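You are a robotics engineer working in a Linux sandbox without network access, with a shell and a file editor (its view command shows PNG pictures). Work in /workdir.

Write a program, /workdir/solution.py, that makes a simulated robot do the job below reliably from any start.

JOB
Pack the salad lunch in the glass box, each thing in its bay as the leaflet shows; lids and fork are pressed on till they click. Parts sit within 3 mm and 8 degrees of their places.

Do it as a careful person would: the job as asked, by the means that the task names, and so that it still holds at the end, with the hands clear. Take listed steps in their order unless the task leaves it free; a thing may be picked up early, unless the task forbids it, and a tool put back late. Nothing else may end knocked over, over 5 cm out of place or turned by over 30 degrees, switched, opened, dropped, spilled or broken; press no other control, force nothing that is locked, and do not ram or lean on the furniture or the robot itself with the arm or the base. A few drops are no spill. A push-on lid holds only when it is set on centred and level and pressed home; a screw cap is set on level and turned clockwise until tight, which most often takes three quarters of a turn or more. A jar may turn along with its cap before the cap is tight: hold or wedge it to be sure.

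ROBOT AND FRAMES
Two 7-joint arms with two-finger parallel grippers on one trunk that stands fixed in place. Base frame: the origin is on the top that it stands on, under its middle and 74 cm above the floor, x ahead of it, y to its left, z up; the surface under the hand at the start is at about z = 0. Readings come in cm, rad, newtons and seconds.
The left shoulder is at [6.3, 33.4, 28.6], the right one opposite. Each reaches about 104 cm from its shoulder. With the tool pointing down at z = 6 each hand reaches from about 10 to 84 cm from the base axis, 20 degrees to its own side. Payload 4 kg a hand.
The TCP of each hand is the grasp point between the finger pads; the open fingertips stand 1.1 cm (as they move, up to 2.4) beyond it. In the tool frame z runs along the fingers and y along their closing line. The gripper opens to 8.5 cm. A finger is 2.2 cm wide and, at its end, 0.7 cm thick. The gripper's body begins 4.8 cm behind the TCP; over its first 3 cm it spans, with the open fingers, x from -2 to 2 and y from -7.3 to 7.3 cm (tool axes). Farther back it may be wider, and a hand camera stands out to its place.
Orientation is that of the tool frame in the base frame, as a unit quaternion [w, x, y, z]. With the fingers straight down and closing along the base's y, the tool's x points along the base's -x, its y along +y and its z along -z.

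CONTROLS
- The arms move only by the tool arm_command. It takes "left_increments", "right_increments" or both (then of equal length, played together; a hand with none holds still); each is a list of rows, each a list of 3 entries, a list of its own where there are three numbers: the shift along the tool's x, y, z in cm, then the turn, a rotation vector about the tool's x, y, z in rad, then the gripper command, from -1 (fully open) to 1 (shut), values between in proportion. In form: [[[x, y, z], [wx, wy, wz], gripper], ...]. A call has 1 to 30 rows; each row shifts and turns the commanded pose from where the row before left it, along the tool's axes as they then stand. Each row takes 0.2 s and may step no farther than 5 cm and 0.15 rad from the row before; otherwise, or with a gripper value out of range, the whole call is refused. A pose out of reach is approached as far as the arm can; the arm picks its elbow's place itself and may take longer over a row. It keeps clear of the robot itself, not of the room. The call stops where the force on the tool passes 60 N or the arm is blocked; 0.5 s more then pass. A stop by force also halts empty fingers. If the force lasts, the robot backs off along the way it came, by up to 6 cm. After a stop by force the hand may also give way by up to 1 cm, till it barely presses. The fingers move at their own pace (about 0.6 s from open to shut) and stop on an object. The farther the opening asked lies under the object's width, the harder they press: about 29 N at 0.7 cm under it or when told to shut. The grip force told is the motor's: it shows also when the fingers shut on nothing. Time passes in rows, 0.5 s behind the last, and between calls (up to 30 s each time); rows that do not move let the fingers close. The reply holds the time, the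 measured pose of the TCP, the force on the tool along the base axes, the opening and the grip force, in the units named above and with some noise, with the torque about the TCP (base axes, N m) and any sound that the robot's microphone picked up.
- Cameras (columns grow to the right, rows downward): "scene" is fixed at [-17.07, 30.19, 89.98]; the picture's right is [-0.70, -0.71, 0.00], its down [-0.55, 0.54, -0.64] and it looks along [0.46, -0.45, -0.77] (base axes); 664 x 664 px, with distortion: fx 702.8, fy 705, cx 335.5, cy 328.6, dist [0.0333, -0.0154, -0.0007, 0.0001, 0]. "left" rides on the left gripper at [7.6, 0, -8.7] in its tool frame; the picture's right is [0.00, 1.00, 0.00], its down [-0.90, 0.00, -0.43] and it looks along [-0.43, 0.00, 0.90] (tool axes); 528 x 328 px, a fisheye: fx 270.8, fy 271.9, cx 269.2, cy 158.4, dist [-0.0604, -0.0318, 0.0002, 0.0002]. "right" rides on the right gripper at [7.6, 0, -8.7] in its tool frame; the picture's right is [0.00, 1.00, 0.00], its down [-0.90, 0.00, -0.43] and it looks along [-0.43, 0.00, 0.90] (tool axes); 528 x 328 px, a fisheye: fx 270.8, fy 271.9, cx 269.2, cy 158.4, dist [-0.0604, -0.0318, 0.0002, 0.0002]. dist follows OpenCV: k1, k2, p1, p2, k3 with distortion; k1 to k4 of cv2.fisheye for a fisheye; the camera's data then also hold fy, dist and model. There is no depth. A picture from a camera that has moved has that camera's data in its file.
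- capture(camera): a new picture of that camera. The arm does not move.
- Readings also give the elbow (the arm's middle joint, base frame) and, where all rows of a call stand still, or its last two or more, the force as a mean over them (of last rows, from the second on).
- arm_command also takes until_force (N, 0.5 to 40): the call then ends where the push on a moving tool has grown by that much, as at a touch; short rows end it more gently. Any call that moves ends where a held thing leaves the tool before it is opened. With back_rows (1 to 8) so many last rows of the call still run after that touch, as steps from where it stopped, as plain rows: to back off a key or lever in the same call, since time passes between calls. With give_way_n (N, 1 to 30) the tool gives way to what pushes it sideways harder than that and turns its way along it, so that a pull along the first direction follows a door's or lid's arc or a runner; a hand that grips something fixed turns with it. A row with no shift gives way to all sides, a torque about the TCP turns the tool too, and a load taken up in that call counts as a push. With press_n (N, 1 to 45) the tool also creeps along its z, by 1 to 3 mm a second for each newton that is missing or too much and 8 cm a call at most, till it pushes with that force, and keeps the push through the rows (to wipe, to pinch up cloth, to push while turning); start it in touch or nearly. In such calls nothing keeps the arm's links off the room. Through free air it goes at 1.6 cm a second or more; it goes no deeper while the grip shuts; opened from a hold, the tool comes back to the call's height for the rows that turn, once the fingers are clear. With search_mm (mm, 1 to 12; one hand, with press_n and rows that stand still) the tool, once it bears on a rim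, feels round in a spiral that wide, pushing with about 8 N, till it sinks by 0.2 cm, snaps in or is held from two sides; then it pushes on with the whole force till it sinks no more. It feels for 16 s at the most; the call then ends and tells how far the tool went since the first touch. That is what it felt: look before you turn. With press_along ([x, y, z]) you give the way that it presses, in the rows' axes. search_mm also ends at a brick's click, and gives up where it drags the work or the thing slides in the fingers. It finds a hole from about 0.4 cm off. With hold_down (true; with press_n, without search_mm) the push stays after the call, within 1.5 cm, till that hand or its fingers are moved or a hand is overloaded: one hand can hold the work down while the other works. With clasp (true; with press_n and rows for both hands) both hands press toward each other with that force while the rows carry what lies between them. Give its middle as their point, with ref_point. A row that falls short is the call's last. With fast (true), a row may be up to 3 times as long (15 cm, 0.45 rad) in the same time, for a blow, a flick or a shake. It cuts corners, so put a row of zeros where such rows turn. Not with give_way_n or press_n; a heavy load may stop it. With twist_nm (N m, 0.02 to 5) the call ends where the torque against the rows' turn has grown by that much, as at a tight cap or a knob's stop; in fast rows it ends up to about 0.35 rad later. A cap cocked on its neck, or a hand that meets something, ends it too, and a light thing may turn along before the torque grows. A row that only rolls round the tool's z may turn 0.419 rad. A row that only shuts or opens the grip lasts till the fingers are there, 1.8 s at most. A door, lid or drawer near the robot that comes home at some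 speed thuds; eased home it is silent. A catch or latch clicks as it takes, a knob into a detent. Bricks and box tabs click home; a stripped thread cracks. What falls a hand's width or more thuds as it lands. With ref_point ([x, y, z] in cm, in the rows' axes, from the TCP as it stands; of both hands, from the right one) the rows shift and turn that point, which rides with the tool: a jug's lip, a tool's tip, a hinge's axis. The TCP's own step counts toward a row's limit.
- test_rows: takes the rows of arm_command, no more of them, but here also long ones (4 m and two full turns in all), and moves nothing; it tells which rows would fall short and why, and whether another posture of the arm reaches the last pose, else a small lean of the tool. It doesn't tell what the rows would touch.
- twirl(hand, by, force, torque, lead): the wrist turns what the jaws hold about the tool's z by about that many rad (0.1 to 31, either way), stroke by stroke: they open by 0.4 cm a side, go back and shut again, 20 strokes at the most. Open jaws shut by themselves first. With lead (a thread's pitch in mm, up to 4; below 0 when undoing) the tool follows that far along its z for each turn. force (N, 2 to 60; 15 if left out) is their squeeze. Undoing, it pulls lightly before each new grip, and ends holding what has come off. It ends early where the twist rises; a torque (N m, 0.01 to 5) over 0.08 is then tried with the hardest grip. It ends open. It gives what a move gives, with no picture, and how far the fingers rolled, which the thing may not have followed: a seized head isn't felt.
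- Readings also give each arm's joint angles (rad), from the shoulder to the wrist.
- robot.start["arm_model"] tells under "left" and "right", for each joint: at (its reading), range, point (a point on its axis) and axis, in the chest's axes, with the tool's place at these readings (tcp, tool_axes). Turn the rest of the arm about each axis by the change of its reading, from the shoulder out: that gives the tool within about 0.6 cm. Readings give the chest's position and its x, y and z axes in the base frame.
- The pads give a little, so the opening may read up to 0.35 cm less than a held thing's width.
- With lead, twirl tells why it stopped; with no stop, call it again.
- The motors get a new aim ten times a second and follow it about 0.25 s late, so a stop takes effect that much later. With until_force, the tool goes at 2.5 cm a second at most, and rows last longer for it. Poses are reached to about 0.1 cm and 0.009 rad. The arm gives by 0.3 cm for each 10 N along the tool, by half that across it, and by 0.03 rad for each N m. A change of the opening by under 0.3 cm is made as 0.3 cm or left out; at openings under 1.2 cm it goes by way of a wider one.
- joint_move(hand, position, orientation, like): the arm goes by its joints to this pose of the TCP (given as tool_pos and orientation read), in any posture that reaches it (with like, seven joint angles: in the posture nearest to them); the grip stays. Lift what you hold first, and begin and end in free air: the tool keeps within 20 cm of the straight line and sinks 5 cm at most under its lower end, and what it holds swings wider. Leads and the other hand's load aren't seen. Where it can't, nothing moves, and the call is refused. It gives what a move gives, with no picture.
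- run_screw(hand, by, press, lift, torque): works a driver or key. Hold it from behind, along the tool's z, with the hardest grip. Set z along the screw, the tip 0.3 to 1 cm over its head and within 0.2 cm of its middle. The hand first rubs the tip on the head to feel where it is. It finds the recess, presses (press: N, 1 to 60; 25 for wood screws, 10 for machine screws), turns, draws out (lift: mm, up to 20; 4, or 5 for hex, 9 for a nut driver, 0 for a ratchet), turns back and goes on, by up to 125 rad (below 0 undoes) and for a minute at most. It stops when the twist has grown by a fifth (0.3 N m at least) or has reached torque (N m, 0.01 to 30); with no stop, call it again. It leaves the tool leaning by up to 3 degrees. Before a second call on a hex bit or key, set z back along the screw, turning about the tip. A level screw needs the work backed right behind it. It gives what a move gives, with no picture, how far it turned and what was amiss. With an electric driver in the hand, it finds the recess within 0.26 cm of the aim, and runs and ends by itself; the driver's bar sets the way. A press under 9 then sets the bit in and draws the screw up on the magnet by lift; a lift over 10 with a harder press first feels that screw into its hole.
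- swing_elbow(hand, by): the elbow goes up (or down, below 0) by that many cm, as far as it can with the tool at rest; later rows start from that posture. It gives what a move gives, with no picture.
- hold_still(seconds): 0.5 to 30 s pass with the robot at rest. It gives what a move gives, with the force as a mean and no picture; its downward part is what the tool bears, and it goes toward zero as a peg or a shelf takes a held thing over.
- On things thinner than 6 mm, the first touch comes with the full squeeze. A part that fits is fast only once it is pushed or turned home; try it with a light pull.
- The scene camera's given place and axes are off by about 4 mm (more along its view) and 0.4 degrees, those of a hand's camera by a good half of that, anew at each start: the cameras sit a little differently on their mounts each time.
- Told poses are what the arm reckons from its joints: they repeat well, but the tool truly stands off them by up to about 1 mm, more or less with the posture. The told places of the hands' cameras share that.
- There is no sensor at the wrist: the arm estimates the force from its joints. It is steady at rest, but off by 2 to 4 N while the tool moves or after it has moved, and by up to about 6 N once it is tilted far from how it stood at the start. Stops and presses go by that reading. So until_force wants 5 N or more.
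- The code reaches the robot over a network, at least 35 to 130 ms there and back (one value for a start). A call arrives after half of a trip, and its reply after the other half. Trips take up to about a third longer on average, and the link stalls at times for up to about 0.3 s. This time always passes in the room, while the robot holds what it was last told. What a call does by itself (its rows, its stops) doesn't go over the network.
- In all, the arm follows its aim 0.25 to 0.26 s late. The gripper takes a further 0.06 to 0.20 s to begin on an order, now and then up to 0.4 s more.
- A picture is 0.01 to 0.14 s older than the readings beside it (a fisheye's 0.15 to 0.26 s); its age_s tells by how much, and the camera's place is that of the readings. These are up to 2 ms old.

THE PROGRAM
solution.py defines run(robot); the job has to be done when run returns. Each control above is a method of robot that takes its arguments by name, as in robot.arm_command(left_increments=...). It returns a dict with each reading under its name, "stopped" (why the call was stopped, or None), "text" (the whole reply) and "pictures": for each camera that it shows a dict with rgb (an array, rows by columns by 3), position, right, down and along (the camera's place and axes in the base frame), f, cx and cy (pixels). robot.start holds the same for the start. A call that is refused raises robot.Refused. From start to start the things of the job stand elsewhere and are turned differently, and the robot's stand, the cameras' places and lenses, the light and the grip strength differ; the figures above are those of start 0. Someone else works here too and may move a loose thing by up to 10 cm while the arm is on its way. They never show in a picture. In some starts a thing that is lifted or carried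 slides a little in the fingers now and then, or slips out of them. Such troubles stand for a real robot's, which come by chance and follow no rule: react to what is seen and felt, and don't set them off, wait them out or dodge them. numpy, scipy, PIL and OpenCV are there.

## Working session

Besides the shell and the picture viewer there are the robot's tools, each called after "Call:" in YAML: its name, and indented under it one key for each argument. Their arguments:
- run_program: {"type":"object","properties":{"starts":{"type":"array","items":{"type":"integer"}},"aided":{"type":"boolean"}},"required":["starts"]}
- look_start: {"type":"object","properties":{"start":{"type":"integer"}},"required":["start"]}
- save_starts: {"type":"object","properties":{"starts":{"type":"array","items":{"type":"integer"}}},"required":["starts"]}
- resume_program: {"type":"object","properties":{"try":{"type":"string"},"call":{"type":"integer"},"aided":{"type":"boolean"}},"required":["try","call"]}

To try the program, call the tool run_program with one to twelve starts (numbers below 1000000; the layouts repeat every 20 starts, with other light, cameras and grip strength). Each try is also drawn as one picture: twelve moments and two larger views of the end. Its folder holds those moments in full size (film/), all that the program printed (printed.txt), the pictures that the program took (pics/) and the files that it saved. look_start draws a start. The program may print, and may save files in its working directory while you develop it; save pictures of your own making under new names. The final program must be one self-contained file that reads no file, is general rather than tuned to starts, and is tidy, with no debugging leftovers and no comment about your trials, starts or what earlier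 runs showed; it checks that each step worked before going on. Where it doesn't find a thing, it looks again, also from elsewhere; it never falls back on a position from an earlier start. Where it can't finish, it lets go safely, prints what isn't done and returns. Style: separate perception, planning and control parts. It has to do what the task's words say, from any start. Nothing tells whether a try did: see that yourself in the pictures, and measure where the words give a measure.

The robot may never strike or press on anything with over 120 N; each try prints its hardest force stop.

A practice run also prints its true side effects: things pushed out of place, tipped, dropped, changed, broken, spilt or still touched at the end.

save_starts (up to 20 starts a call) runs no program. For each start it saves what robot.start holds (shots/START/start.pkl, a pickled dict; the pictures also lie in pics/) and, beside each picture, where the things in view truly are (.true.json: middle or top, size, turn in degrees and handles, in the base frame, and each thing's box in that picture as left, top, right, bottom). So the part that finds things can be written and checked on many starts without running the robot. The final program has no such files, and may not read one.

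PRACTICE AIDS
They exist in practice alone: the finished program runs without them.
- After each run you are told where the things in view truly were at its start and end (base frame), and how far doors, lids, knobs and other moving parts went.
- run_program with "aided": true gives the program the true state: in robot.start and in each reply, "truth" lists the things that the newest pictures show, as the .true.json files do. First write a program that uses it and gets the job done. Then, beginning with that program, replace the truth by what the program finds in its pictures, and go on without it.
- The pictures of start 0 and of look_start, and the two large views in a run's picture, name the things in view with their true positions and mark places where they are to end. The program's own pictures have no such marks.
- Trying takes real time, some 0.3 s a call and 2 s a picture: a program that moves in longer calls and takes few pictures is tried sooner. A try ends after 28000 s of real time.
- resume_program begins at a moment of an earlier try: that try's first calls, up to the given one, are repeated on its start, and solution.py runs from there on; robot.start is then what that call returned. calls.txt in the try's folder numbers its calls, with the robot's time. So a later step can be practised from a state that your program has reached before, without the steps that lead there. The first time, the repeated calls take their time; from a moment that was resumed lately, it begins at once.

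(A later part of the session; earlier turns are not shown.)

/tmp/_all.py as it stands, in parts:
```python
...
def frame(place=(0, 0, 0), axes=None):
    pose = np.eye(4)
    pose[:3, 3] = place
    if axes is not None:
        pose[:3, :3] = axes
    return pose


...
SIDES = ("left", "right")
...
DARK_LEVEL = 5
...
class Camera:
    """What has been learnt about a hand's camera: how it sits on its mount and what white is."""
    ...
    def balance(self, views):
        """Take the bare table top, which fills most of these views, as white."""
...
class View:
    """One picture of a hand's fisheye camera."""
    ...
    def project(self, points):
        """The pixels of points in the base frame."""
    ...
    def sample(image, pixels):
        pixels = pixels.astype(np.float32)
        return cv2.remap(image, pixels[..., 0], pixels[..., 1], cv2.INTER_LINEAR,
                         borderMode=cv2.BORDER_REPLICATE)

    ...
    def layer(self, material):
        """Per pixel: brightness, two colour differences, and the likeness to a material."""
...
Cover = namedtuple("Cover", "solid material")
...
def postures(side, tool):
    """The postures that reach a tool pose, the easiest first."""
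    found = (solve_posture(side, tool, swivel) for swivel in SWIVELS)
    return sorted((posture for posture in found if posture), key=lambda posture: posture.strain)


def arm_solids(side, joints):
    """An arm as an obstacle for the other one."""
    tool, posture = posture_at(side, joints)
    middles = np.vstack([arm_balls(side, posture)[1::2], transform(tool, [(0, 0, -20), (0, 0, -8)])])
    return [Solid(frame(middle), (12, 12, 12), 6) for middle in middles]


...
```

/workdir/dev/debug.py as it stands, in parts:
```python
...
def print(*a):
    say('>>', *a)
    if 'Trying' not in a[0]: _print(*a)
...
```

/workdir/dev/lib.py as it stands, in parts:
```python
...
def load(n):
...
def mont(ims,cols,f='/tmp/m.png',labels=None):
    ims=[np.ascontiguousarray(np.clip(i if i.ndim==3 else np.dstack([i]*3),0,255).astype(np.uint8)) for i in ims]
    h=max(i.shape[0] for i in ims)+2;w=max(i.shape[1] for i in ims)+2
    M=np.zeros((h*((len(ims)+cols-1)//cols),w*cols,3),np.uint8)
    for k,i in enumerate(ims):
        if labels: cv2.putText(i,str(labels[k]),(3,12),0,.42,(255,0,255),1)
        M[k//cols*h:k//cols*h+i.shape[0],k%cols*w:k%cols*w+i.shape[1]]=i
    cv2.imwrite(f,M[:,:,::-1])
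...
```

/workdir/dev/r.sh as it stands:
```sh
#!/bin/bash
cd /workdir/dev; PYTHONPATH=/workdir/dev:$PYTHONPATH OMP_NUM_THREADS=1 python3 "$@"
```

```bash
cd /workdir/dev; cat parts/20_views.py parts/14_things.py parts/23_search.py
```

```text
# =============================================================================================
# Perception: pictures and colours
# =============================================================================================

DARK_LEVEL = 5

# How much a pixel looks like each material. The measures are logarithms of colour ratios, taken
# against the table top: green to red, green to blue, and a hue that shadows leave unchanged.
MATERIALS = {
    "green": lambda gr, gb, hue: ramp(hue, 0.24, 0.48) * ramp(gr, 0.10, 0.22),
    "leaf": lambda gr, gb, hue: ramp(gb + 0.5 * gr, 0.2, 0.65) * ramp(gr, -0.06, 0.04),
    "board": lambda gr, gb, hue: ramp(hue, 0.06, 0.17),
    "yolk": lambda gr, gb, hue: ramp(gb, 0.25, 0.8) * ramp(-gr, -0.02, 0.08) * ramp(hue, -0.08, 0.06),
    "red": lambda gr, gb, hue: ramp(-hue, 0.04, 0.22),
    "pale": lambda gr, gb, hue: ramp(-abs(hue - 0.02), -0.17, -0.08),
    "glass": lambda gr, gb, hue: np.ones_like(hue),
}


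class Camera:
    """What has been learnt about a hand's camera: how it sits on its mount and what white is."""

    def __init__(self):
        self.offset = np.zeros(6)
        self.white = np.ones(3, np.float32)

    def balance(self, views):
        """Take the bare table top, which fills most of these views, as white."""
        x, y = np.meshgrid(np.arange(4, 50.0), np.arange(-55, 56.0))
        table = np.stack([x, y, 0 * x], -1).reshape(-1, 3)
        colours = np.vstack([view.sample(view.smooth, view.project(table[view.shows(table)])[None])[0]
                             for view in views]) + DARK_LEVEL
        colours = colours[(colours.max(1) < 250) & (colours.min(1) > 40)]
        ratios = np.log(colours / colours[:, 1:2])
        typical = np.median(ratios, 0)
        for width in (0.12, 0.08, 0.05):
            typical = np.median(ratios[abs(ratios - typical).max(1) < width], 0)
        self.white = np.exp(typical).astype(np.float32)


class View:
    """One picture of a hand's fisheye camera."""

    def __init__(self, picture, camera, tool, opening, covers=()):
        self.covers = list(covers)
        self.rgb, self.camera, self.tool, self.opening = picture["rgb"], camera, tool, opening
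        u, _, vt = np.linalg.svd(np.array([picture[axis] for axis in ("right", "down", "along")]).T)
        self.told = frame(picture["position"], u @ vt)
        self.focal = np.array([picture["f"], picture["fy"]])
        self.centre = np.array([picture["cx"], picture["cy"]]) - 0.5
        self.lens = np.r_[np.asarray(picture["dist"])[3::-1], 1.0]
        self.smooth = cv2.GaussianBlur(self.rgb.astype(np.float32), (0, 0), 0.7)
        self.layers = {}
        self.clear = self.clear_of_hand()

    @property
    def pose(self):
        return nudged(self.told, self.camera.offset)

    @property
    def eye(self):
        return self.pose[:3, 3]

    def project(self, points):
        """The pixels of points in the base frame."""
        pose = self.pose
        local = (points - pose[:3, 3]) @ pose[:3, :3]
        radius = np.hypot(local[..., 0], local[..., 1]) + 1e-9
        angle = np.minimum(np.arctan2(radius, local[..., 2]), 1.25)
        bent = angle * np.polyval(self.lens, angle ** 2)
        return local[..., :2] * (bent / radius)[..., None] * self.focal + self.centre

    def clear_of_hand(self):
        """The pixels that the lens covers and the gripper leaves free."""
        rows, columns = self.rgb.shape[:2]
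        mask = np.zeros((rows, columns), np.uint8)
        cv2.circle(mask, np.rint(self.centre).astype(int), int(0.88 * self.focal[0]), 1, -1)
        mask[:3], mask[-3:] = 0, 0
        for part in gripper_parts(self.opening):
            outline = cv2.convexHull(np.rint(self.project(transform(self.tool, part))).astype(np.int32))
            cv2.fillConvexPoly(mask, outline, 0)
            cv2.polylines(mask, [outline], True, 0, 5)
        return mask

    @staticmethod
    def sample(image, pixels):
        pixels = pixels.astype(np.float32)
        return cv2.remap(image, pixels[..., 0], pixels[..., 1], cv2.INTER_LINEAR,
                         borderMode=cv2.BORDER_REPLICATE)

    def shows(self, points):
        """Which points fall on clear pixels."""
        pixels = np.rint(self.project(points)).astype(int)
        rows, columns = self.clear.shape
        return self.clear[pixels[..., 1].clip(0, rows - 1), pixels[..., 0].clip(0, columns - 1)] > 0

    def hue_at(self, points):
        colour = self.sample(self.smooth, self.project(points)[None])[0].mean(0)
        red, green, blue = (colour + DARK_LEVEL) / self.camera.white
        return math.log(green / red) + 0.38 * math.log(green / blue)

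    def layer(self, material):
        """Per pixel: brightness, two colour differences, and the likeness to a material."""
        if material not in self.layers:
            red, green, blue = cv2.split((self.smooth + DARK_LEVEL) / self.camera.white)
            gr, gb = (cv2.GaussianBlur(np.log(green / other), (0, 0), 0.6) for other in (red, blue))
            likeness = MATERIALS[material](gr, gb, gr + 0.38 * gb)
            self.layers[material] = cv2.merge([(red + 2 * green + blue) / 4, 2 * (green - red),
                                               0.8 * (green - blue), likeness.astype(np.float32)])
        return self.layers[material]


# =============================================================================================
# The things of the job
# =============================================================================================

BOX_FLOOR, BOARD_TOP = 0.7, 1.2

# A patch is a convex part that shows in one material. A flat one faces up (1) or down (-1).
Patch = namedtuple("Patch", "material corners facing", defaults=[0])


ON_FACE, ON_END = [about_x(90 * DEG), about_x(-90 * DEG)], [about_y(90 * DEG), about_y(-90 * DEG)]
UPRIGHT, UPSIDE_DOWN = [np.eye(3)], [about_x(math.pi)]
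ON_RIM = [about_x(90 * DEG) @ about_z(turn * DEG) for turn in range(0, 360, 20)]


def has_fallen(pose):
    return pose[2, 2] < 0.5


class Kind:
    """The looks and the bulk of a kind of thing.

    Its outline repeats after a turn by period (0 if it is round); turns are those at which it is
    easily mistaken for itself; falls are the other ways in which it can come to lie, and then it
    may show other patches.
    """

    def __init__(self, name, size, patches, solids, period=math.pi, turns=(0,), falls=(), body=(),
                 fallen_patches=None):
        self.name, self.size, self.patches, self.solids = name, np.array(size, float), patches, solids
        self.fallen_patches = fallen_patches or patches
        self.period, self.turns, self.falls = period, np.array(turns) * DEG, falls
        self.material = patches[0].material
        self.middle = np.array([0, 0, size[2] / 2])
        self.hull = np.vstack([patch.corners for patch in (*patches, *self.fallen_patches)] + list(body))

    def patches_at(self, pose):
        return self.fallen_patches if has_fallen(pose) else self.patches

    def turned(self, pose, axes):
        """The pose turned about the thing's middle, in its own axes."""
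        return pose @ frame(self.middle, axes) @ frame(-self.middle)

    def resting(self, x, y, support, axes):
        """The pose in which it lies on a support with its middle over x, y."""
        pose = frame(np.array([x, y, 0]) - axes @ self.middle, axes)
        lowest = transform(pose, self.hull)[:, 2].min() if axes[2, 2] < 0.999 else pose[2, 3]
        return shifted(pose, UP * (support - lowest))


def slab(length, width, radius, bottom, top, centre=0.0):
    return np.vstack([rounded_outline(length, width, radius, z, centre) for z in (bottom, top)])


def drum(bottom_width, bottom, top_width, top):
    return np.vstack([oval_outline(bottom_width, bottom_width, bottom),
                      oval_outline(top_width, top_width, top)])


def make_leaflet():
    """The sheet on its stand, known by the green lids that are printed in its lower row."""
    sheet = frame((0, 0, 13.3), about_x(60 * DEG))
    slanted = np.array([(-2.3, 2.3, 0), (3.6, 0.8, 0), (2.3, -2.3, 0), (-3.6, -0.8, 0)])
    prints = [slanted + (-8.1, -7.7, 0), slanted + (8.0, -7.1, 0),
              rounded_outline(7.2, 4.9, 0, 0) + (16.0, -8.35, 0)]
    return Kind("leaflet", (42, 16, 27), [Patch("green", transform(sheet, each)) for each in prints],
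                [Solid(sheet @ frame((0, 0.4, 0)), (42.4, 30.4, 0.4)), block(42, 12, 0, 13, y=6)],
                period=2 * math.pi)


def make_box():
    """The glass hardly shows; the box is known by the two green strips under its floor."""
    strips = [Patch("green", rounded_outline(2.4, 10.4, 0, 0.15, side * 7.6), 1) for side in (-1, 1)]
    walls = [block(20, 0.4, 0, 6.3, y=side * 6.5) for side in (-1, 1)]
    walls += [block(0.4, 13.4, 0, 6.3, x=side * 9.8) for side in (-1, 1)]
    return Kind("glass box", (20, 13.4, 6.3), strips, walls + [block(20, 13.4, 0, BOX_FLOOR)])


def make_board(length, width):
    return Kind("board", (length, width, BOARD_TOP), [Patch("board", slab(length, width, 1.2, 0.6, BOARD_TOP))],
                [block(length, width, 0, BOARD_TOP, 1.2)])


def make_divider(name, length, ribs=()):
    """Standing, a divider has its lower edge hidden."""
    return Kind(name, (length, 0.3, 4.8), [Patch("green", slab(length, 0.3, 0, 0.3, 4.83))],
                [block(length, 0.3, 0, 4.8), *ribs], falls=ON_FACE[:1], body=[rib.corners() for rib in ribs],
                fallen_patches=[Patch("green", slab(length, 0.3, 0, 0, 4.8))])


def make_egg():
    """Half an egg with its cut face up; the yolk lies a little toward -x."""
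    patches = [Patch("yolk", oval_outline(2.44, 2.44, 2.3, -0.2), 1),
               Patch("pale", oval_outline(5.56, 4.34, 2.27), 1)]
    bowl = [oval_outline(5.5 * scale, 4.3 * scale, z) for z, scale in ((0, 0.6), (0.7, 0.82), (1.4, 0.95), (2.2, 1))]
    return Kind("egg", (5.5, 4.3, 2.2), patches, [block(5.5, 4.3, 0, 2.2, 2.1)], turns=range(0, 360, 45),
                falls=[*UPSIDE_DOWN, about_x(80 * DEG)],
                fallen_patches=[Patch("pale", bowl[0], -1), Patch("pale", np.vstack(bowl))])


def make_pot(name, material):
    """Standing, a pot shows its glass under the filling's top; lying, it shows the whole filling."""
    standing = [Patch(material, oval_outline(4.0, 4.0, 3.23), 1), Patch("glass", drum(3.96, 0.02, 3.98, 3.24))]
    lying = [Patch(material, oval_outline(4.0, 4.0, 3.1), 1), Patch("glass", drum(3.7, 0.1, 4.02, 3.1))]
    return Kind(name, (4.3, 4.3, 3.4), standing, [block(4.3, 4.3, 0, 3.4, 2.15)], period=0,
                falls=[about_y(86 * DEG), *UPSIDE_DOWN], body=[drum(3.82, 0, 4.3, 3.4)], fallen_patches=lying)


LEAFLET, BOX, BOARDS = make_leaflet(), make_box(), [make_board(30, 25), make_board(28, 23)]
LONG_DIVIDER = make_divider("long divider", 12.3, [block(1.0, 1.1, 1.3, 4.8)])
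SHORT_DIVIDER = make_divider("short divider", 9.2)
LETTUCE = Kind("lettuce", (5.5, 5.0, 3.8), [Patch("leaf", slab(5.44, 4.8, 1.2, 0.15, 3.86))],
               [block(5.5, 5.0, 0, 3.8, 1.2)], turns=(0, 45, 90, 135), falls=[ON_FACE[0], ON_END[0]])
EGG, DRESSING, BACON = make_egg(), make_pot("dressing pot", "pale"), make_pot("bacon pot", "red")
POT_LID = Kind("pot lid", (5, 5, 1.1), [Patch("green", drum(4.88, 0.03, 4.94, 1.1))],
               [block(5, 5, 0, 1.1, 2.5)], period=0, falls=ON_FACE[:1])
BOX_LID = Kind("box lid", (20.4, 13.8, 2.7), [Patch("green", slab(20.36, 13.76, 1.28, 0.75, 0.96))],
               [block(20.4, 13.8, 0, 1.0, 1.2), block(9, 2.4, 1.0, 2.0)]
               + [block(1.2, 2.4, 2.0, 2.7, x=side * 3.9) for side in (-1, 1)],
               body=[slab(19, 12.4, 1, 0, 0.7)])
FORK = Kind("fork", (16, 2.2, 0.9),
            [Patch("red", np.vstack([slab(12.05, 1.4, 0, 0.4, 0.7, -1.92), slab(12.05, 1.1, 0, 0, 0.9, -1.92)])),
             Patch("red", slab(3.4, 2.17, 0, 0.2, 0.42, 6.15))],
            [block(12.5, 1.4, 0, 0.9, x=-1.75), block(3.5, 2.2, 0, 0.5, x=6.25)], turns=(0, 180))
FIXTURES, DIVIDERS = (LEAFLET, BOX, *BOARDS), (LONG_DIVIDER, SHORT_DIVIDER)
SOFT, POTS, CLICKING = (LETTUCE, EGG), (DRESSING, BACON), (POT_LID, BOX_LID, FORK)
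DIVIDER_RAIL = block(5.6, 1.6, 0, 1.0)

# A place lies in the frame of the thing that holds it. The box's x is to the right in the leaflet.
Place = namedtuple("Place", "kind holder pose")
LEAFLET_STEPS = [
    Place(LONG_DIVIDER, BOX, level(0, 0, BOX_FLOOR, math.pi / 2)),
    Place(SHORT_DIVIDER, BOX, level(-4.87, 0, BOX_FLOOR)),
    Place(SHORT_DIVIDER, BOX, level(4.87, 0, BOX_FLOOR)),
    Place(LETTUCE, BOX, level(-4.83, 3.18, BOX_FLOOR)),
    Place(EGG, BOX, level(-4.83, -3.18, BOX_FLOOR)),
    Place(DRESSING, BOX, level(4.83, 3.18, BOX_FLOOR)),
    Place(BACON, BOX, level(4.83, -3.18, BOX_FLOOR)),
    Place(POT_LID, DRESSING, level(0, 0, 2.6)),
    Place(POT_LID, BACON, level(0, 0, 2.6)),
    Place(BOX_LID, BOX, level(0, 0, 5.75)),
    Place(FORK, BOX_LID, level(0.05, 0, 2.0)),
]
HEIGHTS_IN_BOX = {**{place.kind: (BOX_FLOOR,) for place in LEAFLET_STEPS},
                  POT_LID: (BOX_FLOOR, 3.35), BOX_LID: (5.8,), FORK: (7.8, 6.7)}


# =============================================================================================
# Perception: finding things
# =============================================================================================

CELL = 0.5
CELLS = np.stack(np.meshgrid(np.arange(-8, 62, CELL), np.arange(-66, 66, CELL), 0.0, indexing="ij"), -1)[:, :, 0]
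IN_REACH = (np.linalg.norm(CELLS, axis=-1) < 72) & (abs(CELLS[..., 1]) < 58) & (CELLS[..., 0] > -5)
POT_DISC = cv2.getStructuringElement(cv2.MORPH_ELLIPSE, (13, 13))
GOOD_FIT, FAIR_FIT, POOR_FIT, WELL_SEEN = 0.42, 0.33, 0.25, 30
STILL = np.array([0.15, 0.15, 1e-3, 1e-4, 1e-4, 0.015])
RESTING = np.array([3, 3, 1e-3, 1e-4, 1e-4, 0.5])
FALLEN = np.array([3, 3, 0.05, 1e-4, 1e-4, 0.5])
LOOSE = np.array([3, 3, 1.0, 0.35, 0.35, 0.5])


def marks_on_cells(view, material, cells):
    """How much each cell looks like a material. Pale things are small, bright or creamy spots."""
    layer = view.sample(view.layer(material), view.project(cells))
    if material != "pale":
        return layer[..., 3]
    brightness = np.log(layer[..., 0])
    creaminess = cv2.GaussianBlur(layer[..., 2] / layer[..., 0], (0, 0), 1)
    brighter, creamier = (cv2.morphologyEx(each, cv2.MORPH_TOPHAT, POT_DISC) for each in (brightness, creaminess))
    return layer[..., 3] * np.maximum(ramp(brighter, 0.05, 0.2), ramp(creamier, 0.03, 0.1))


def evidence(material, height, views, covers):
    """Per cell of the table: how much it looks like the material, and how well it has been seen."""
    cells, total, weight = CELLS + UP * height, np.zeros(CELLS.shape[:2]), np.zeros(CELLS.shape[:2])
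    for view in views:
        steepness = unit(view.eye - cells)[..., 2]
        seen = view.shows(cells) & (steepness > 0.55)
        for cover in covers + view.covers:
            seen[seen] = ~cover.solid.hides(view.eye, cells[seen], behind=True)
        weight += seen * steepness ** 6
        total += seen * steepness ** 6 * marks_on_cells(view, material, cells)
    return total / (weight + 1e-6), np.minimum(weight / 0.1, 1)


def stencil(marks, yaw):
    """A thing's marks as seen from above, and the band round them, both on cells."""
    radius = int(max(abs(mark[:, :2]).max() for mark in marks) * 1.45 / CELL) + 7
    inside = np.zeros((2 * radius + 1,) * 2, np.uint8)
    for mark in marks:
        cells = (mark @ about_z(yaw).T)[:, 1::-1] / CELL + radius
        cv2.fillConvexPoly(inside, cv2.convexHull(np.rint(cells * 16).astype(np.int32)), 1, shift=4)
    distance = cv2.distanceTransform(1 - inside, cv2.DIST_L2, 5) * CELL
    band = (distance > 1.2) & (distance < 2.6)
    return inside / inside.sum(), band / band.sum()


def candidates(kind, views, covers, count, lying=False):
    """The places (x, y, yaw) at which the views look most like a thing of this kind."""
    marks = [patch.corners for patch in kind.patches if patch.material == kind.material]
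    material, height = kind.material, np.vstack(marks)[:, 2].mean() + (0 if kind in FIXTURES else 0.6)
    if lying:
        material, corners, _ = kind.fallen_patches[0]
        marks = [transform(kind.resting(0, 0, 0.6, kind.falls[0]), corners)]
        height = max(marks[0][:, 2].mean(), 1.5)
    likeness, seen = evidence(material, height, views, covers)
    yaws = np.arange(0, kind.period, min(1.0 / kind.size[0], 0.3)) if kind.period else [0.0]
    if kind is LEAFLET:
        yaws = [yaw for yaw in yaws if math.sin(yaw) < -0.8]
    scores = np.array([cv2.filter2D(seen * (likeness - 0.2), -1, inside) - 1.2 * cv2.filter2D(seen * likeness, -1, band)
                       for inside, band in (stencil(marks, yaw) for yaw in yaws)])
    best, found = scores.max(0) * IN_REACH, []
    while len(found) < count and best.max() > 0.02:
        cell = np.unravel_index(best.argmax(), best.shape)
        found.append((*CELLS[cell][:2], yaws[scores[:, cell[0], cell[1]].argmax()]))
        best[np.linalg.norm(CELLS - CELLS[cell], axis=-1) < 3] = 0
    return found


def best_views(views, point, count):
    """The nearest and steepest of the views that show a point."""
    showing = [view for view in views if view.shows(point)]
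    return sorted(showing, key=lambda view: np.linalg.norm(view.eye - point) / unit(view.eye - point)[2] ** 2)[:count]


def unexplained(view, material, covers):
    """Per pixel: 1 where it shows the material, -1 where not, and 0 where something known is."""
    free = view.clear.copy()
    for cover in covers:
        corners = cover.solid.corners()
        if ((corners - view.eye) @ view.pose[:3, 2]).min() > 1:
            cv2.fillConvexPoly(free, cv2.convexHull(np.rint(view.project(corners)).astype(np.int32)), 0)
    return cv2.GaussianBlur((2 * view.layer(material)[..., 3] - 1) * free, (0, 0), 1.5)


def tumbled_poses(kind, x, y, floor, views, covers, count=6):
    """Poses, at any slant, in which a flat thing fills a patch of its colour. Found by hill climbing."""
    across = 1 + int(kind.size[2] > kind.size[1])
    spans, rng = np.eye(3)[[0, across]] * kind.size / 2, np.random.default_rng(0)
    grid = np.array(list(itertools.product(np.linspace(-1, 1, 7), (-1, 0, 1))))
    rim = np.array([(a, b) for a in np.linspace(-0.9, 0.9, 5) for b in (-1, 1)]
                   + [(a, b) for a in (-1, 1) for b in (-0.7, 0, 0.7)])
    halves = kind.size[[0, across]] / 2
    points = np.vstack([grid * (1 - 0.35 / halves), rim * (1 + (abs(rim) == 1) * 0.7 / halves)]) @ spans
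    weights = np.r_[np.full(len(grid), 1 / len(grid)), np.full(len(rim), -0.7 / len(rim))]
    maps = [unexplained(view, kind.material, covers) for view in views]

    def merits(places, turns):
        placed = places[:, None] + points @ turns.as_matrix().transpose(0, 2, 1)
        sunk = np.maximum(floor - 0.2 - placed[:, :len(grid), 2].min(1), 0)
        fills = [view.sample(each, view.project(placed)) @ weights for view, each in zip(views, maps)]
        return np.mean(fills, 0) - sunk

    number, kept, brood = 4000, 48, 16
    places = (x, y, floor) + rng.uniform((-3, -3, 0), (3, 3, 2 + kind.size[0] / 4), (number, 3))
    rolls = rng.uniform(-math.pi / 2, math.pi / 2, number) if across == 2 else rng.normal(0, 0.25, number)
    turns = Rotation.from_euler("xyz", np.c_[rolls, rng.normal(0, 0.25, number), rng.uniform(0, math.pi, number)])
    best = np.argsort(-merits(places, turns))[:kept]
    for stride in np.geomspace(0.9, 0.15, 12):
        steps = rng.normal(0, stride, (kept * brood, 6)) * (np.arange(kept * brood) % brood > 0)[:, None]
        best = np.repeat(best, brood)
        places = places[best] + steps[:, :3]
        turns = turns[best] * Rotation.from_rotvec(steps[:, 3:] / (3, halves[0], halves[0]))
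        scores = merits(places, turns)
        best = np.arange(kept) * brood + scores.reshape(kept, brood).argmax(1)
    return [frame(places[index], turns[index].as_matrix()) @ frame(-kind.middle)
            for index in best[np.argsort(-scores[best])][:count]]


def shows_yolk(pose, views):
    """Whether there is yolk where an egg in this pose would have it."""
    spot = transform(pose, oval_outline(1.6, 1.6, 2.3, -0.2))
    return max(view.sample(view.layer("yolk"), view.project(spot)[None])[..., 3].mean() for view in views) > 0.3


def settle(kind, x, y, yaw, supports, views, covers):
    """The best fit near a place, out of all the ways in which the thing may lie there."""
    views = best_views(views, np.array([x, y, 2.0]), 4)
    if not views:
        return Fit(level(x, y, 0, yaw), 0.0, 0)
    covers = covers_near(covers, kind, level(x, y, 0), views)

    def best(starts, spread):
        spread = spread * (1, 1, 1, 0.02 if kind is FORK else 1, 1, 1)
        for keep in (3, 1):
            fits = sorted((fit(kind, pose, views, covers, spread) for pose in starts), key=lambda found: -found.score)
            starts = [found.pose for found in fits[:keep]]
        return fits[0]

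    flat = best([kind.resting(x, y, z, about_z(yaw + turn)) for z in supports for turn in kind.turns], RESTING)
    if kind in FIXTURES:
        return flat
    options, floor, large = [(flat, 0.0)], min(supports), kind.size[0] > 8
    if flat.score < 0.85:
        if large:
            starts = tumbled_poses(kind, x, y, floor, views, covers) if flat.score < 0.65 else []
        else:
            leans = [rotation((0.35, 0.7)[way % 2] * about_z(way * 36 * DEG)[:, 0]) for way in range(10)]
            starts = [kind.resting(x, y, floor, lean @ about_z(yaw + turn))
                      for lean in leans for turn in kind.turns[:4]]
        tilted = best([flat.pose, *starts], LOOSE)
        tilted = best([tilted.pose @ level(0, 0, 0, turn) for turn in kind.turns], LOOSE)
        marked = len(supports) > 1 and tilt_of(tilted.pose) * kind.size[0] > 0.65
        options.append((tilted, -0.04 if marked or has_fallen(tilted.pose) else -0.15))
        if large:
            (x, y, _), yaw = transform(tilted.pose, kind.middle), yaw_of(tilted.pose)
    if flat.score < 0.7 and kind.falls:
        starts = [kind.resting(x, y, z, about_z(yaw + turn * DEG) @ fall) for fall in kind.falls
                  for z in supports for turn in range(0, 1 if large else 360, 30)]
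        fallen = best(starts, FALLEN)
        options.append((fallen, 0.0 if large else -0.05))
        if not large and fallen.score > POOR_FIT:
            options.append((best([fallen.pose], LOOSE), -0.2))

    def merit(option):
        found, bonus = option
        sunk = transform(found.pose, kind.hull)[:, 2].min() < floor - 0.35
        wrong_face = kind is EGG and found.pose[2, 2] * (1 if shows_yolk(flat.pose, views) else -1) < -0.5
        return found.score + (-0.3 if sunk else bonus) - wrong_face

    return max(options, key=merit)[0]


def refit(kind, pose, views, covers, spread, reaches, riders=()):
    """A fit near a pose that is well known. The ends of a divider show too little to move it by."""
    return fit(kind, pose, views, covers, np.r_[0.01, spread[1:]] if kind in DIVIDERS else spread, reaches, riders)


def end_to_end(kind, found, views, covers):
    """The sides of a slender thing hardly tell where it ends, so it is tried at steps along them."""
    if kind.size[0] < 6 * kind.size[1]:
        return found
    starts = [found.pose @ level(shift, 0, 0) for shift in (-1.8, -0.9, 0.9, 1.8)]
    others = [fit(kind, pose, views, covers, RESTING * (1, 1, 1, 1, 1, 0.1)) for pose in starts]
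    return max([found] + others, key=lambda each: each.score)


def taper(pose, view):
    """By how much the radius of a lying pot grows with each cm along its axis, going by its sides."""
    middle, axis = transform(pose, BACON.middle), pose[:3, 2]
    across = unit(np.cross(axis, view.eye - middle))
    along, slopes = np.linspace(-1.3, 1.3, 27), np.linspace(-0.2, 0.2, 21)
    radii = np.arange(1.65, 2.45, 0.035)[:, None] + slopes[:, None, None] * along
    found = []
    for side in (-1, 1):
        pixels = view.project(middle + along[:, None] * axis + side * radii[..., None] * across)
        lines = np.array([view.sample(view.layer("glass"), each).mean(1)[:, :3] for each in pixels])
        found.append(slopes[((lines[:, 2:] - lines[:, :-2]) ** 2).sum((1, 2)).argmax()])
    return np.mean(found)


def mottle(view, points):
    """How much the brightness varies along rows of points, as a share of itself."""
    brightness = view.sample(view.layer("glass"), view.project(points))[..., 0]
    return float(np.median(brightness.std(1) / brightness.mean(1)))


def rib_at_bottom(pose, views):
    """The long divider's rib starts at its top edge and stops short of the other one."""
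    votes = []
    for view in views:
        facing = unit(view.eye - transform(pose, LONG_DIVIDER.middle)) @ pose[:3, 1]
        rows = np.array([[(x, math.copysign(0.3, facing), z) for x in np.linspace(-1, 1, 25)] for z in (0.5, 0.7, 0.9)])
        bottom, top = (mottle(view, transform(pose, rows + UP * rise)) for rise in (0, 3.4))
        votes.append(facing ** 2 * (bottom - top))
    return sum(votes) > 0


def hollow_on_top(pose, views):
    """The top of a pot lid is plain; its underside shows a rim."""
    spokes = np.stack([oval_outline(width, width, 1.1, steps=24) for width in np.linspace(2.6, 4.3, 12)], 1)
    return np.mean([mottle(view, transform(pose, spokes)) for view in views]) > 0.06


def leaf_patterns(pose, views):
    """The fine pattern on the upper cut face of the lettuce, set square, as each of the views shows it."""
    x, y = np.meshgrid(np.arange(-2.4, 2.41, 0.08), np.arange(-2.1, 2.11, 0.08))
    points = transform(pose, np.stack([x, y, np.full_like(x, 3.8)], -1))
    faces = [np.log(view.sample(view.smooth[..., 1], view.project(points)) + 10) for view in views]
    return [face - cv2.GaussianBlur(face, (0, 0), 4) for face in faces]


def mirrored(patterns, known):
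    """Whether patterns are more like the mirror images of the known ones than like these themselves."""
    def likeness(step):
        return np.mean([cv2.matchTemplate(pattern, other[5:-5, 5:-5][:, ::step].copy(), cv2.TM_CCOEFF_NORMED).max()
                        for pattern in patterns for other in known])
    return likeness(-1) > likeness(1) + 0.1


def lettuce_way_round(pose, views, top):
    """The lettuce's core is paler than its rim, and its lower cut face mirrors the known top."""
    if abs(pose[2, 2]) < 0.8:
        return pose
    if pose[2, 2] < 0:
        pose = LETTUCE.turned(pose, about_y(math.pi))
    rim, core = (transform(pose, oval_outline(2.6, 0.8, 3.8, steps=12) + (0, y, 0)) for y in (1.2, -1.0))
    if sum(view.hue_at(rim) - view.hue_at(core) for view in views) < 0:
        pose = pose @ level(0, 0, 0, math.pi)
    return LETTUCE.turned(pose, about_y(math.pi)) if top and mirrored(leaf_patterns(pose, views), top) else pose


def right_way_round(kind, pose, views, lettuce_top):
    """Settle what the outline leaves open about how a thing lies."""
    views = [view for view in views if view.shows(transform(pose, kind.middle))]
    flipped = kind.turned(pose, about_x(math.pi))
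    if kind is LETTUCE:
        return lettuce_way_round(pose, views, lettuce_top)
    if kind in POTS and abs(pose[2, 2]) < 0.5 and sum(np.clip(taper(pose, view), -0.06, 0.06) for view in views) < 0:
        middle = transform(pose, kind.middle)
        return fit(kind, frame(middle) @ level(0, 0, 0, math.pi) @ frame(-middle) @ pose, views, [], FALLEN).pose
    if kind is SHORT_DIVIDER and pose[2, 2] < 0:
        return flipped
    if kind is LONG_DIVIDER and tilt_of(pose) > 8 * DEG and rib_at_bottom(pose, views):
        return flipped
    if kind is POT_LID and hollow_on_top(pose, views):
        return flipped
    return pose


def share_in_sight(kind, pose, views, covers):
    """How much of a thing's outline is not hidden behind others."""
    views = best_views(views, transform(pose, kind.middle), 4)
    seen, whole = (fit(kind, pose, views, each, STILL, (2,)).count for each in (covers, []))
    return seen / max(whole, 1)


def centred(kind, held, planned):
    """How a thing sits in the tool frame once the pads have squared it up between them."""
    middle = transform(held, kind.middle)
    pitch = rotation_vector(held[:3, :3] @ planned[:3, :3].T)[1]
    axes = about_y(pitch) @ planned[:3, :3]
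    return frame(middle * (1, 0, 1) - axes @ kind.middle, axes)
```

```bash
cd /workdir/dev; cat lib.py; ls ../runs/048_start142/pics | grep png | wc -l; python3 - <<'EOF'
import glob,json,cv2,numpy as np
fs=sorted(glob.glob('/workdir/runs/048_start142/pics/*.json'),key=lambda f:int(f.split('/')[-1].split('_')[0]))
T=[]
for f in fs:
    j=json.load(open(f))
    if j.get('model')!='fisheye': continue
    d=np.array([29.1,25.9,3.4])-j['position']
    if np.linalg.norm(d)<30 and d@j['along']/np.linalg.norm(d)>0.95:
        im=cv2.imread(f[:-4]+'png'); cv2.putText(im,f.split('/')[-1],(3,14),0,.5,(255,0,255)); T.append(im)
print(len(T))
T=T[:6]
cv2.imwrite('/tmp/e.png',np.vstack([np.hstack(T[:3]),np.hstack(T[3:6])]))
EOF
```

```text
import glob, pickle, sys, os, time
_src=''.join(open(f).read() for f in sorted(glob.glob('/workdir/dev/parts/[0-9]*.py')))
open('/tmp/_all.py','w').write(_src)
exec(compile(_src,'/tmp/_all.py','exec'))
np.set_printoptions(precision=3,suppress=True,linewidth=200)
def load(n):
    d=pickle.load(open(f'/workdir/dev/data/{n}.pkl','rb')); cams={s:Camera() for s in SIDES}; vs=[]
    for e in d['log']:
        v=View(e['pic'],cams[e['side']],e['tool'],e['opening']); v.label=e['label']; v.side=e['side']; vs.append(v)
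        ps=postures(v.side,v.tool)
        if ps and v.label=='survey': v.covers=[Cover(q,None) for q in arm_solids(v.side,ps[0].joints)[:4]]
    T={}
    for t in d['truth']: T.setdefault(t['name'],[]).append(t)
    return vs,cams,T
def tpose(t):
    c=t['centre']; return level(c[0],c[1],c[2]-t['size'][2]/2,t['yaw']*DEG)
def ortho(v,pose,xr,yr,res,img=None):
    xs=np.arange(xr[0],xr[1],1/res); ys=np.arange(yr[1],yr[0],-1/res)
    P=transform(pose,np.stack(np.broadcast_arrays(xs[None,:],ys[:,None],0.),-1)); uv=v.project(P).astype(np.float32)
    return cv2.remap(v.rgb if img is None else img,uv[...,0],uv[...,1],cv2.INTER_CUBIC)
def mont(ims,cols,f='/tmp/m.png',labels=None):
    ims=[np.ascontiguousarray(np.clip(i if i.ndim==3 else np.dstack([i]*3),0,255).astype(np.uint8)) for i in ims]
    h=max(i.shape[0] for i in ims)+2;w=max(i.shape[1] for i in ims)+2
    M=np.zeros((h*((len(ims)+cols-1)//cols),w*cols,3),np.uint8)
    for k,i in enumerate(ims):
        if labels: cv2.putText(i,str(labels[k]),(3,12),0,.42,(255,0,255),1)
        M[k//cols*h:k//cols*h+i.shape[0],k%cols*w:k%cols*w+i.shape[1]]=i
    cv2.imwrite(f,M[:,:,::-1])
def crop(v,p,r,size,img=None):
    uv=v.project(np.array(p,float)); s=size/(2*r)
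    return cv2.warpAffine(v.rgb if img is None else img,np.array([[s,0,size/2-s*uv[0]],[0,s,size/2-s*uv[1]]]),(size,size),flags=cv2.INTER_CUBIC)
KIND={'glass lunch box':BOX,'long divider':LONG_DIVIDER,'short divider':SHORT_DIVIDER,'lettuce chunk':LETTUCE,'boiled egg half':EGG,'dressing pot':DRESSING,'bacon pot':BACON,'pot lid':POT_LID,'lunch box lid':BOX_LID,'travel fork':FORK}
def ready(n,cal=True,keep=None):
    vs,cams,T=load(n); T['_box']={}
    for s in SIDES:
        cams[s].balance([v for v in vs if v.side==s and v.label=='survey'])
        if cal: T['_box'][s]=calibrate(cams[s],tpose(T['glass lunch box'][0]),[v for v in vs if v.side==s and v.label=='box'],[])
    for v in vs: v.layers={}
    if keep: vs=[v for v in vs if v.label in keep]
    return vs,cams,T
def tcovers(T,me):
    return [Cover(s.placed(tpose(t)),KIND[k].patches[0].material) for k in KIND if k!='glass lunch box' for t in T[k] if t is not me for s in KIND[k].solids]
def draw(v,kind,pose,r=None,size=240,covers=[],gain=1):
    mid=transform(pose,kind.middle); uv=v.project(mid)
    if r is None: r=1.25*abs(v.project(transform(pose,kind.hull))-uv).max()
    im=np.clip(crop(v,mid,r,size)*float(gain),0,255).astype(np.uint8); s=size/(2*r)
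    for p in kind.patches_at(pose):
        e=find_edges(p,pose,v,covers,2)
        if e is None: continue
        for q,o,w in zip(v.project(e.points),e.offsets,e.strengths):
            x,y=((q-uv)*s+size/2).round().astype(int); g=w*math.exp(-(o/1.1)**2)
            cv2.circle(im,(x,y),1,(0,0,255) if g>.5 else (255,0,0),-1)
    return im
369
3Traceback (most recent call last):
  File "<stdin>", line 12, in <module>
    return _nx.concatenate(arrs, 1, dtype=dtype, casting=casting)
           ~~~~~~~~~~~~~~~^^^^^^^^^^^^^^^^^^^^^^^^^^^^^^^^^^^^^^^
ValueError: need at least one array to concatenate
```

View /tmp/e.png

```text
The path /tmp/e.png does not exist. Please provide a valid path.
```

```bash
cd /workdir/dev; python3 - <<'EOF'
import glob,json,cv2,numpy as np
fs=sorted(glob.glob('/workdir/runs/048_start142/pics/*.json'),key=lambda f:int(f.split('/')[-1].split('_')[0]))
T=[];out=[]
for f in fs:
    j=json.load(open(f))
    if j.get('model')!='fisheye': continue
    p,a=np.array(j['position']),np.array(j['along'])
    hit=p+a*(2-p[2])/a[2]
    out.append(f"{f.split('/')[-1][:-5]}:({hit[0]:.0f},{hit[1]:.0f})h{p[2]:.0f}")
print(' '.join(out[:130]))
EOF
```

```text
000_left:(59,33)h42 000_right:(55,-10)h39 007_right:(32,-22)h50 010_right:(17,-22)h50 014_right:(2,-22)h50 023_left:(32,22)h50 026_left:(17,22)h50 030_left:(3,22)h50 034_left:(30,6)h26 038_left:(25,10)h26 042_left:(30,15)h26 046_left:(34,10)h26 050_left:(33,13)h26 058_right:(25,13)h26 062_right:(27,7)h26 066_right:(33,9)h26 070_right:(31,14)h26 073_right:(33,12)h26 078_right:(30,-40)h42 082_right:(14,-42)h42 087_right:(27,-2)h42 090_right:(8,-6)h42 098_left:(30,40)h42 101_left:(14,42)h42 106_left:(26,2)h42 109_left:(8,6)h42 115_left:(29,47)h25 118_left:(37,44)h25 124_left:(34,49)h18 135_left:(30,10)h16 146_left:(25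,10)h26 149_left:(30,15)h26 153_left:(33,43)h24 157_left:(30,37)h24 162_left:(33,38)h17 172_left:(29,19)h19 186_left:(27,19)h25 190_left:(33,17)h25 194_left:(35,49)h24 197_left:(29,44)h24 203_left:(34,44)h18 212_left:(29,7)h21 226_left:(28,10)h25 230_left:(33,5)h25 234_left:(43,30)h23 237_left:(36,30)h23 243_left:(40,27)h17 252_left:(33,15)h20 263_left:(35,16)h24 266_left:(30,18)h24 275_right:(56,-8)h25 280_right:(55,-0)h23 284_right:(30,-40)h42 287_right:(14,-42)h42 292_right:(27,-2)h42 295_right:(8,-6)h42 301_left:(30,40)h42 304_left:(14,42)h42 309_left:(26,2)h42 312_left:(8,6)h42 316_left:(34,22)h42 319_left:(19,22)h42 322_left:(4,22)h42 329_right:(35,-22)h42 332_right:(19,-22)h42 335_right:(4,-22)h42 339_right:(30,-40)h42 343_right:(14,-42)h42 347_right:(26,-2)h42 350_right:(8,-6)h42 356_left:(30,40)h42 359_left:(14,42)h42 364_left:(26,2)h42 367_left:(8,6)h42 374_right:(57,-6)h20 379_right:(56,-3)h20 383_right:(31,-40)h42 386_right:(14,-42)h42 390_right:(27,-2)h42 393_right:(8,-6)h42 400_left:(30,40)h42 403_left:(14,42)h42 407_left:(26,2)h42 410_left:(8,6)h42 414_left:(34,22)h42 417_left:(19,22)h42 421_left:(4,22)h42 427_right:(34,-22)h42 430_right:(19,-22)h42 433_right:(4,-22)h42 437_right:(30,-40)h42 441_right:(15,-42)h42 445_right:(26,-2)h42 448_right:(8,-6)h42 454_left:(30,40)h42 457_left:(14,42)h42 461_left:(26,2)h42 465_left:(8,6)h42 469_left:(34,22)h42 472_left:(19,22)h42 475_left:(4,22)h42 481_right:(34,-22)h42 484_right:(19,-22)h42 487_right:(4,-22)h42 492_right:(30,-40)h42 495_right:(14,-42)h42 499_right:(26,-2)h42 502_right:(8,-6)h42 508_left:(30,40)h42 511_left:(14,42)h42 515_left:(26,2)h42 519_left:(8,6)h42 523_left:(34,22)h42 526_left:(19,22)h42 529_left:(4,22)h42 535_right:(34,-22)h42 538_right:(19,-22)h42 541_right:(4,-22)h42 547_right:(55,-0)h23 550_right:(55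,-9)h23 554_right:(30,-40)h42 557_right:(15,-42)h42 561_right:(26,-2)h42 564_right:(8,-6)h42 570_left:(30,40)h42 574_left:(14,42)h42 578_left:(26,2)h42 581_left:(8,6)h42 589_right:(60,-9)h23 593_right:(59,-2)h23
```

```bash
cd /workdir/dev; cat > u1.py <<'EOF'
from lib import *
import json
def uload(run,name,cams):
    j=json.load(open(f'/workdir/runs/{run}/pics/{name}.json')); j['rgb']=cv2.imread(f'/workdir/runs/{run}/pics/{name}.png')[...,::-1].copy()
    side=name.split('_')[1]
    R=np.array([j['right'],j['down'],j['along']]).T; Rc=np.array([[0,1,0],[-.9,0,-.43],[-.43,0,.9]]).T
    u,_,vt=np.linalg.svd(R@Rc.T); Rt=u@vt
    tool=frame(np.array(j['position'])-Rt@(7.6,0,-8.7),Rt)
    v=View(j,cams[side],tool,8.5); v.name=name; v.side=side
    ps=postures(side,tool)
    if ps: v.covers=[Cover(q,None) for q in arm_solids(side,ps[0].joints)[:4]]
    return v
if __name__=='__main__':
    cams={s:Camera() for s in SIDES}; run='048_start142'
    vs=[uload(run,n,cams) for n in '007_right 010_right 014_right 023_left 026_left 030_left'.split()]
    for s in SIDES: cams[s].balance([v for v in vs if v.side==s]); print(cams[s].white)
    more=[uload(run,n,cams) for n in '098_left 234_left 237_left'.split()]
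    ims=[]
    for v in [vs[3],vs[4]]+more[:2]:
        ims+=[v.rgb,v.layer('yolk')[...,3]*255,v.layer('pale')[...,3]*255]
        p=v.project(np.array([[29.1,25.9,3.4]])); c=v.sample(v.smooth,p[None])[0,0]; r,g,b=(c+DARK_LEVEL)/v.camera.white
        gr,gb=math.log(g/r),math.log(g/b); print(v.name,c,gr,gb,gr+.38*gb)
    mont(ims,3)
EOF
./r.sh u1.py
```

```text
[1.127 1.    0.788]
[1.101 1.    0.792]
023_left [254.204 232.71   91.203] 0.033310985371939 0.6669398224623208 0.2867481179076209
026_left [254.818 243.118  99.53 ] 0.07379780960647452 0.6267754804405465 0.3119724921738822
098_left [254.507 235.939  92.69 ] 0.045634044559347824 0.6650885379498196 0.29836768898027927
234_left [254.948 228.923  83.819] 0.014383446248635011 0.7307367989840496 0.2920634298625739
```

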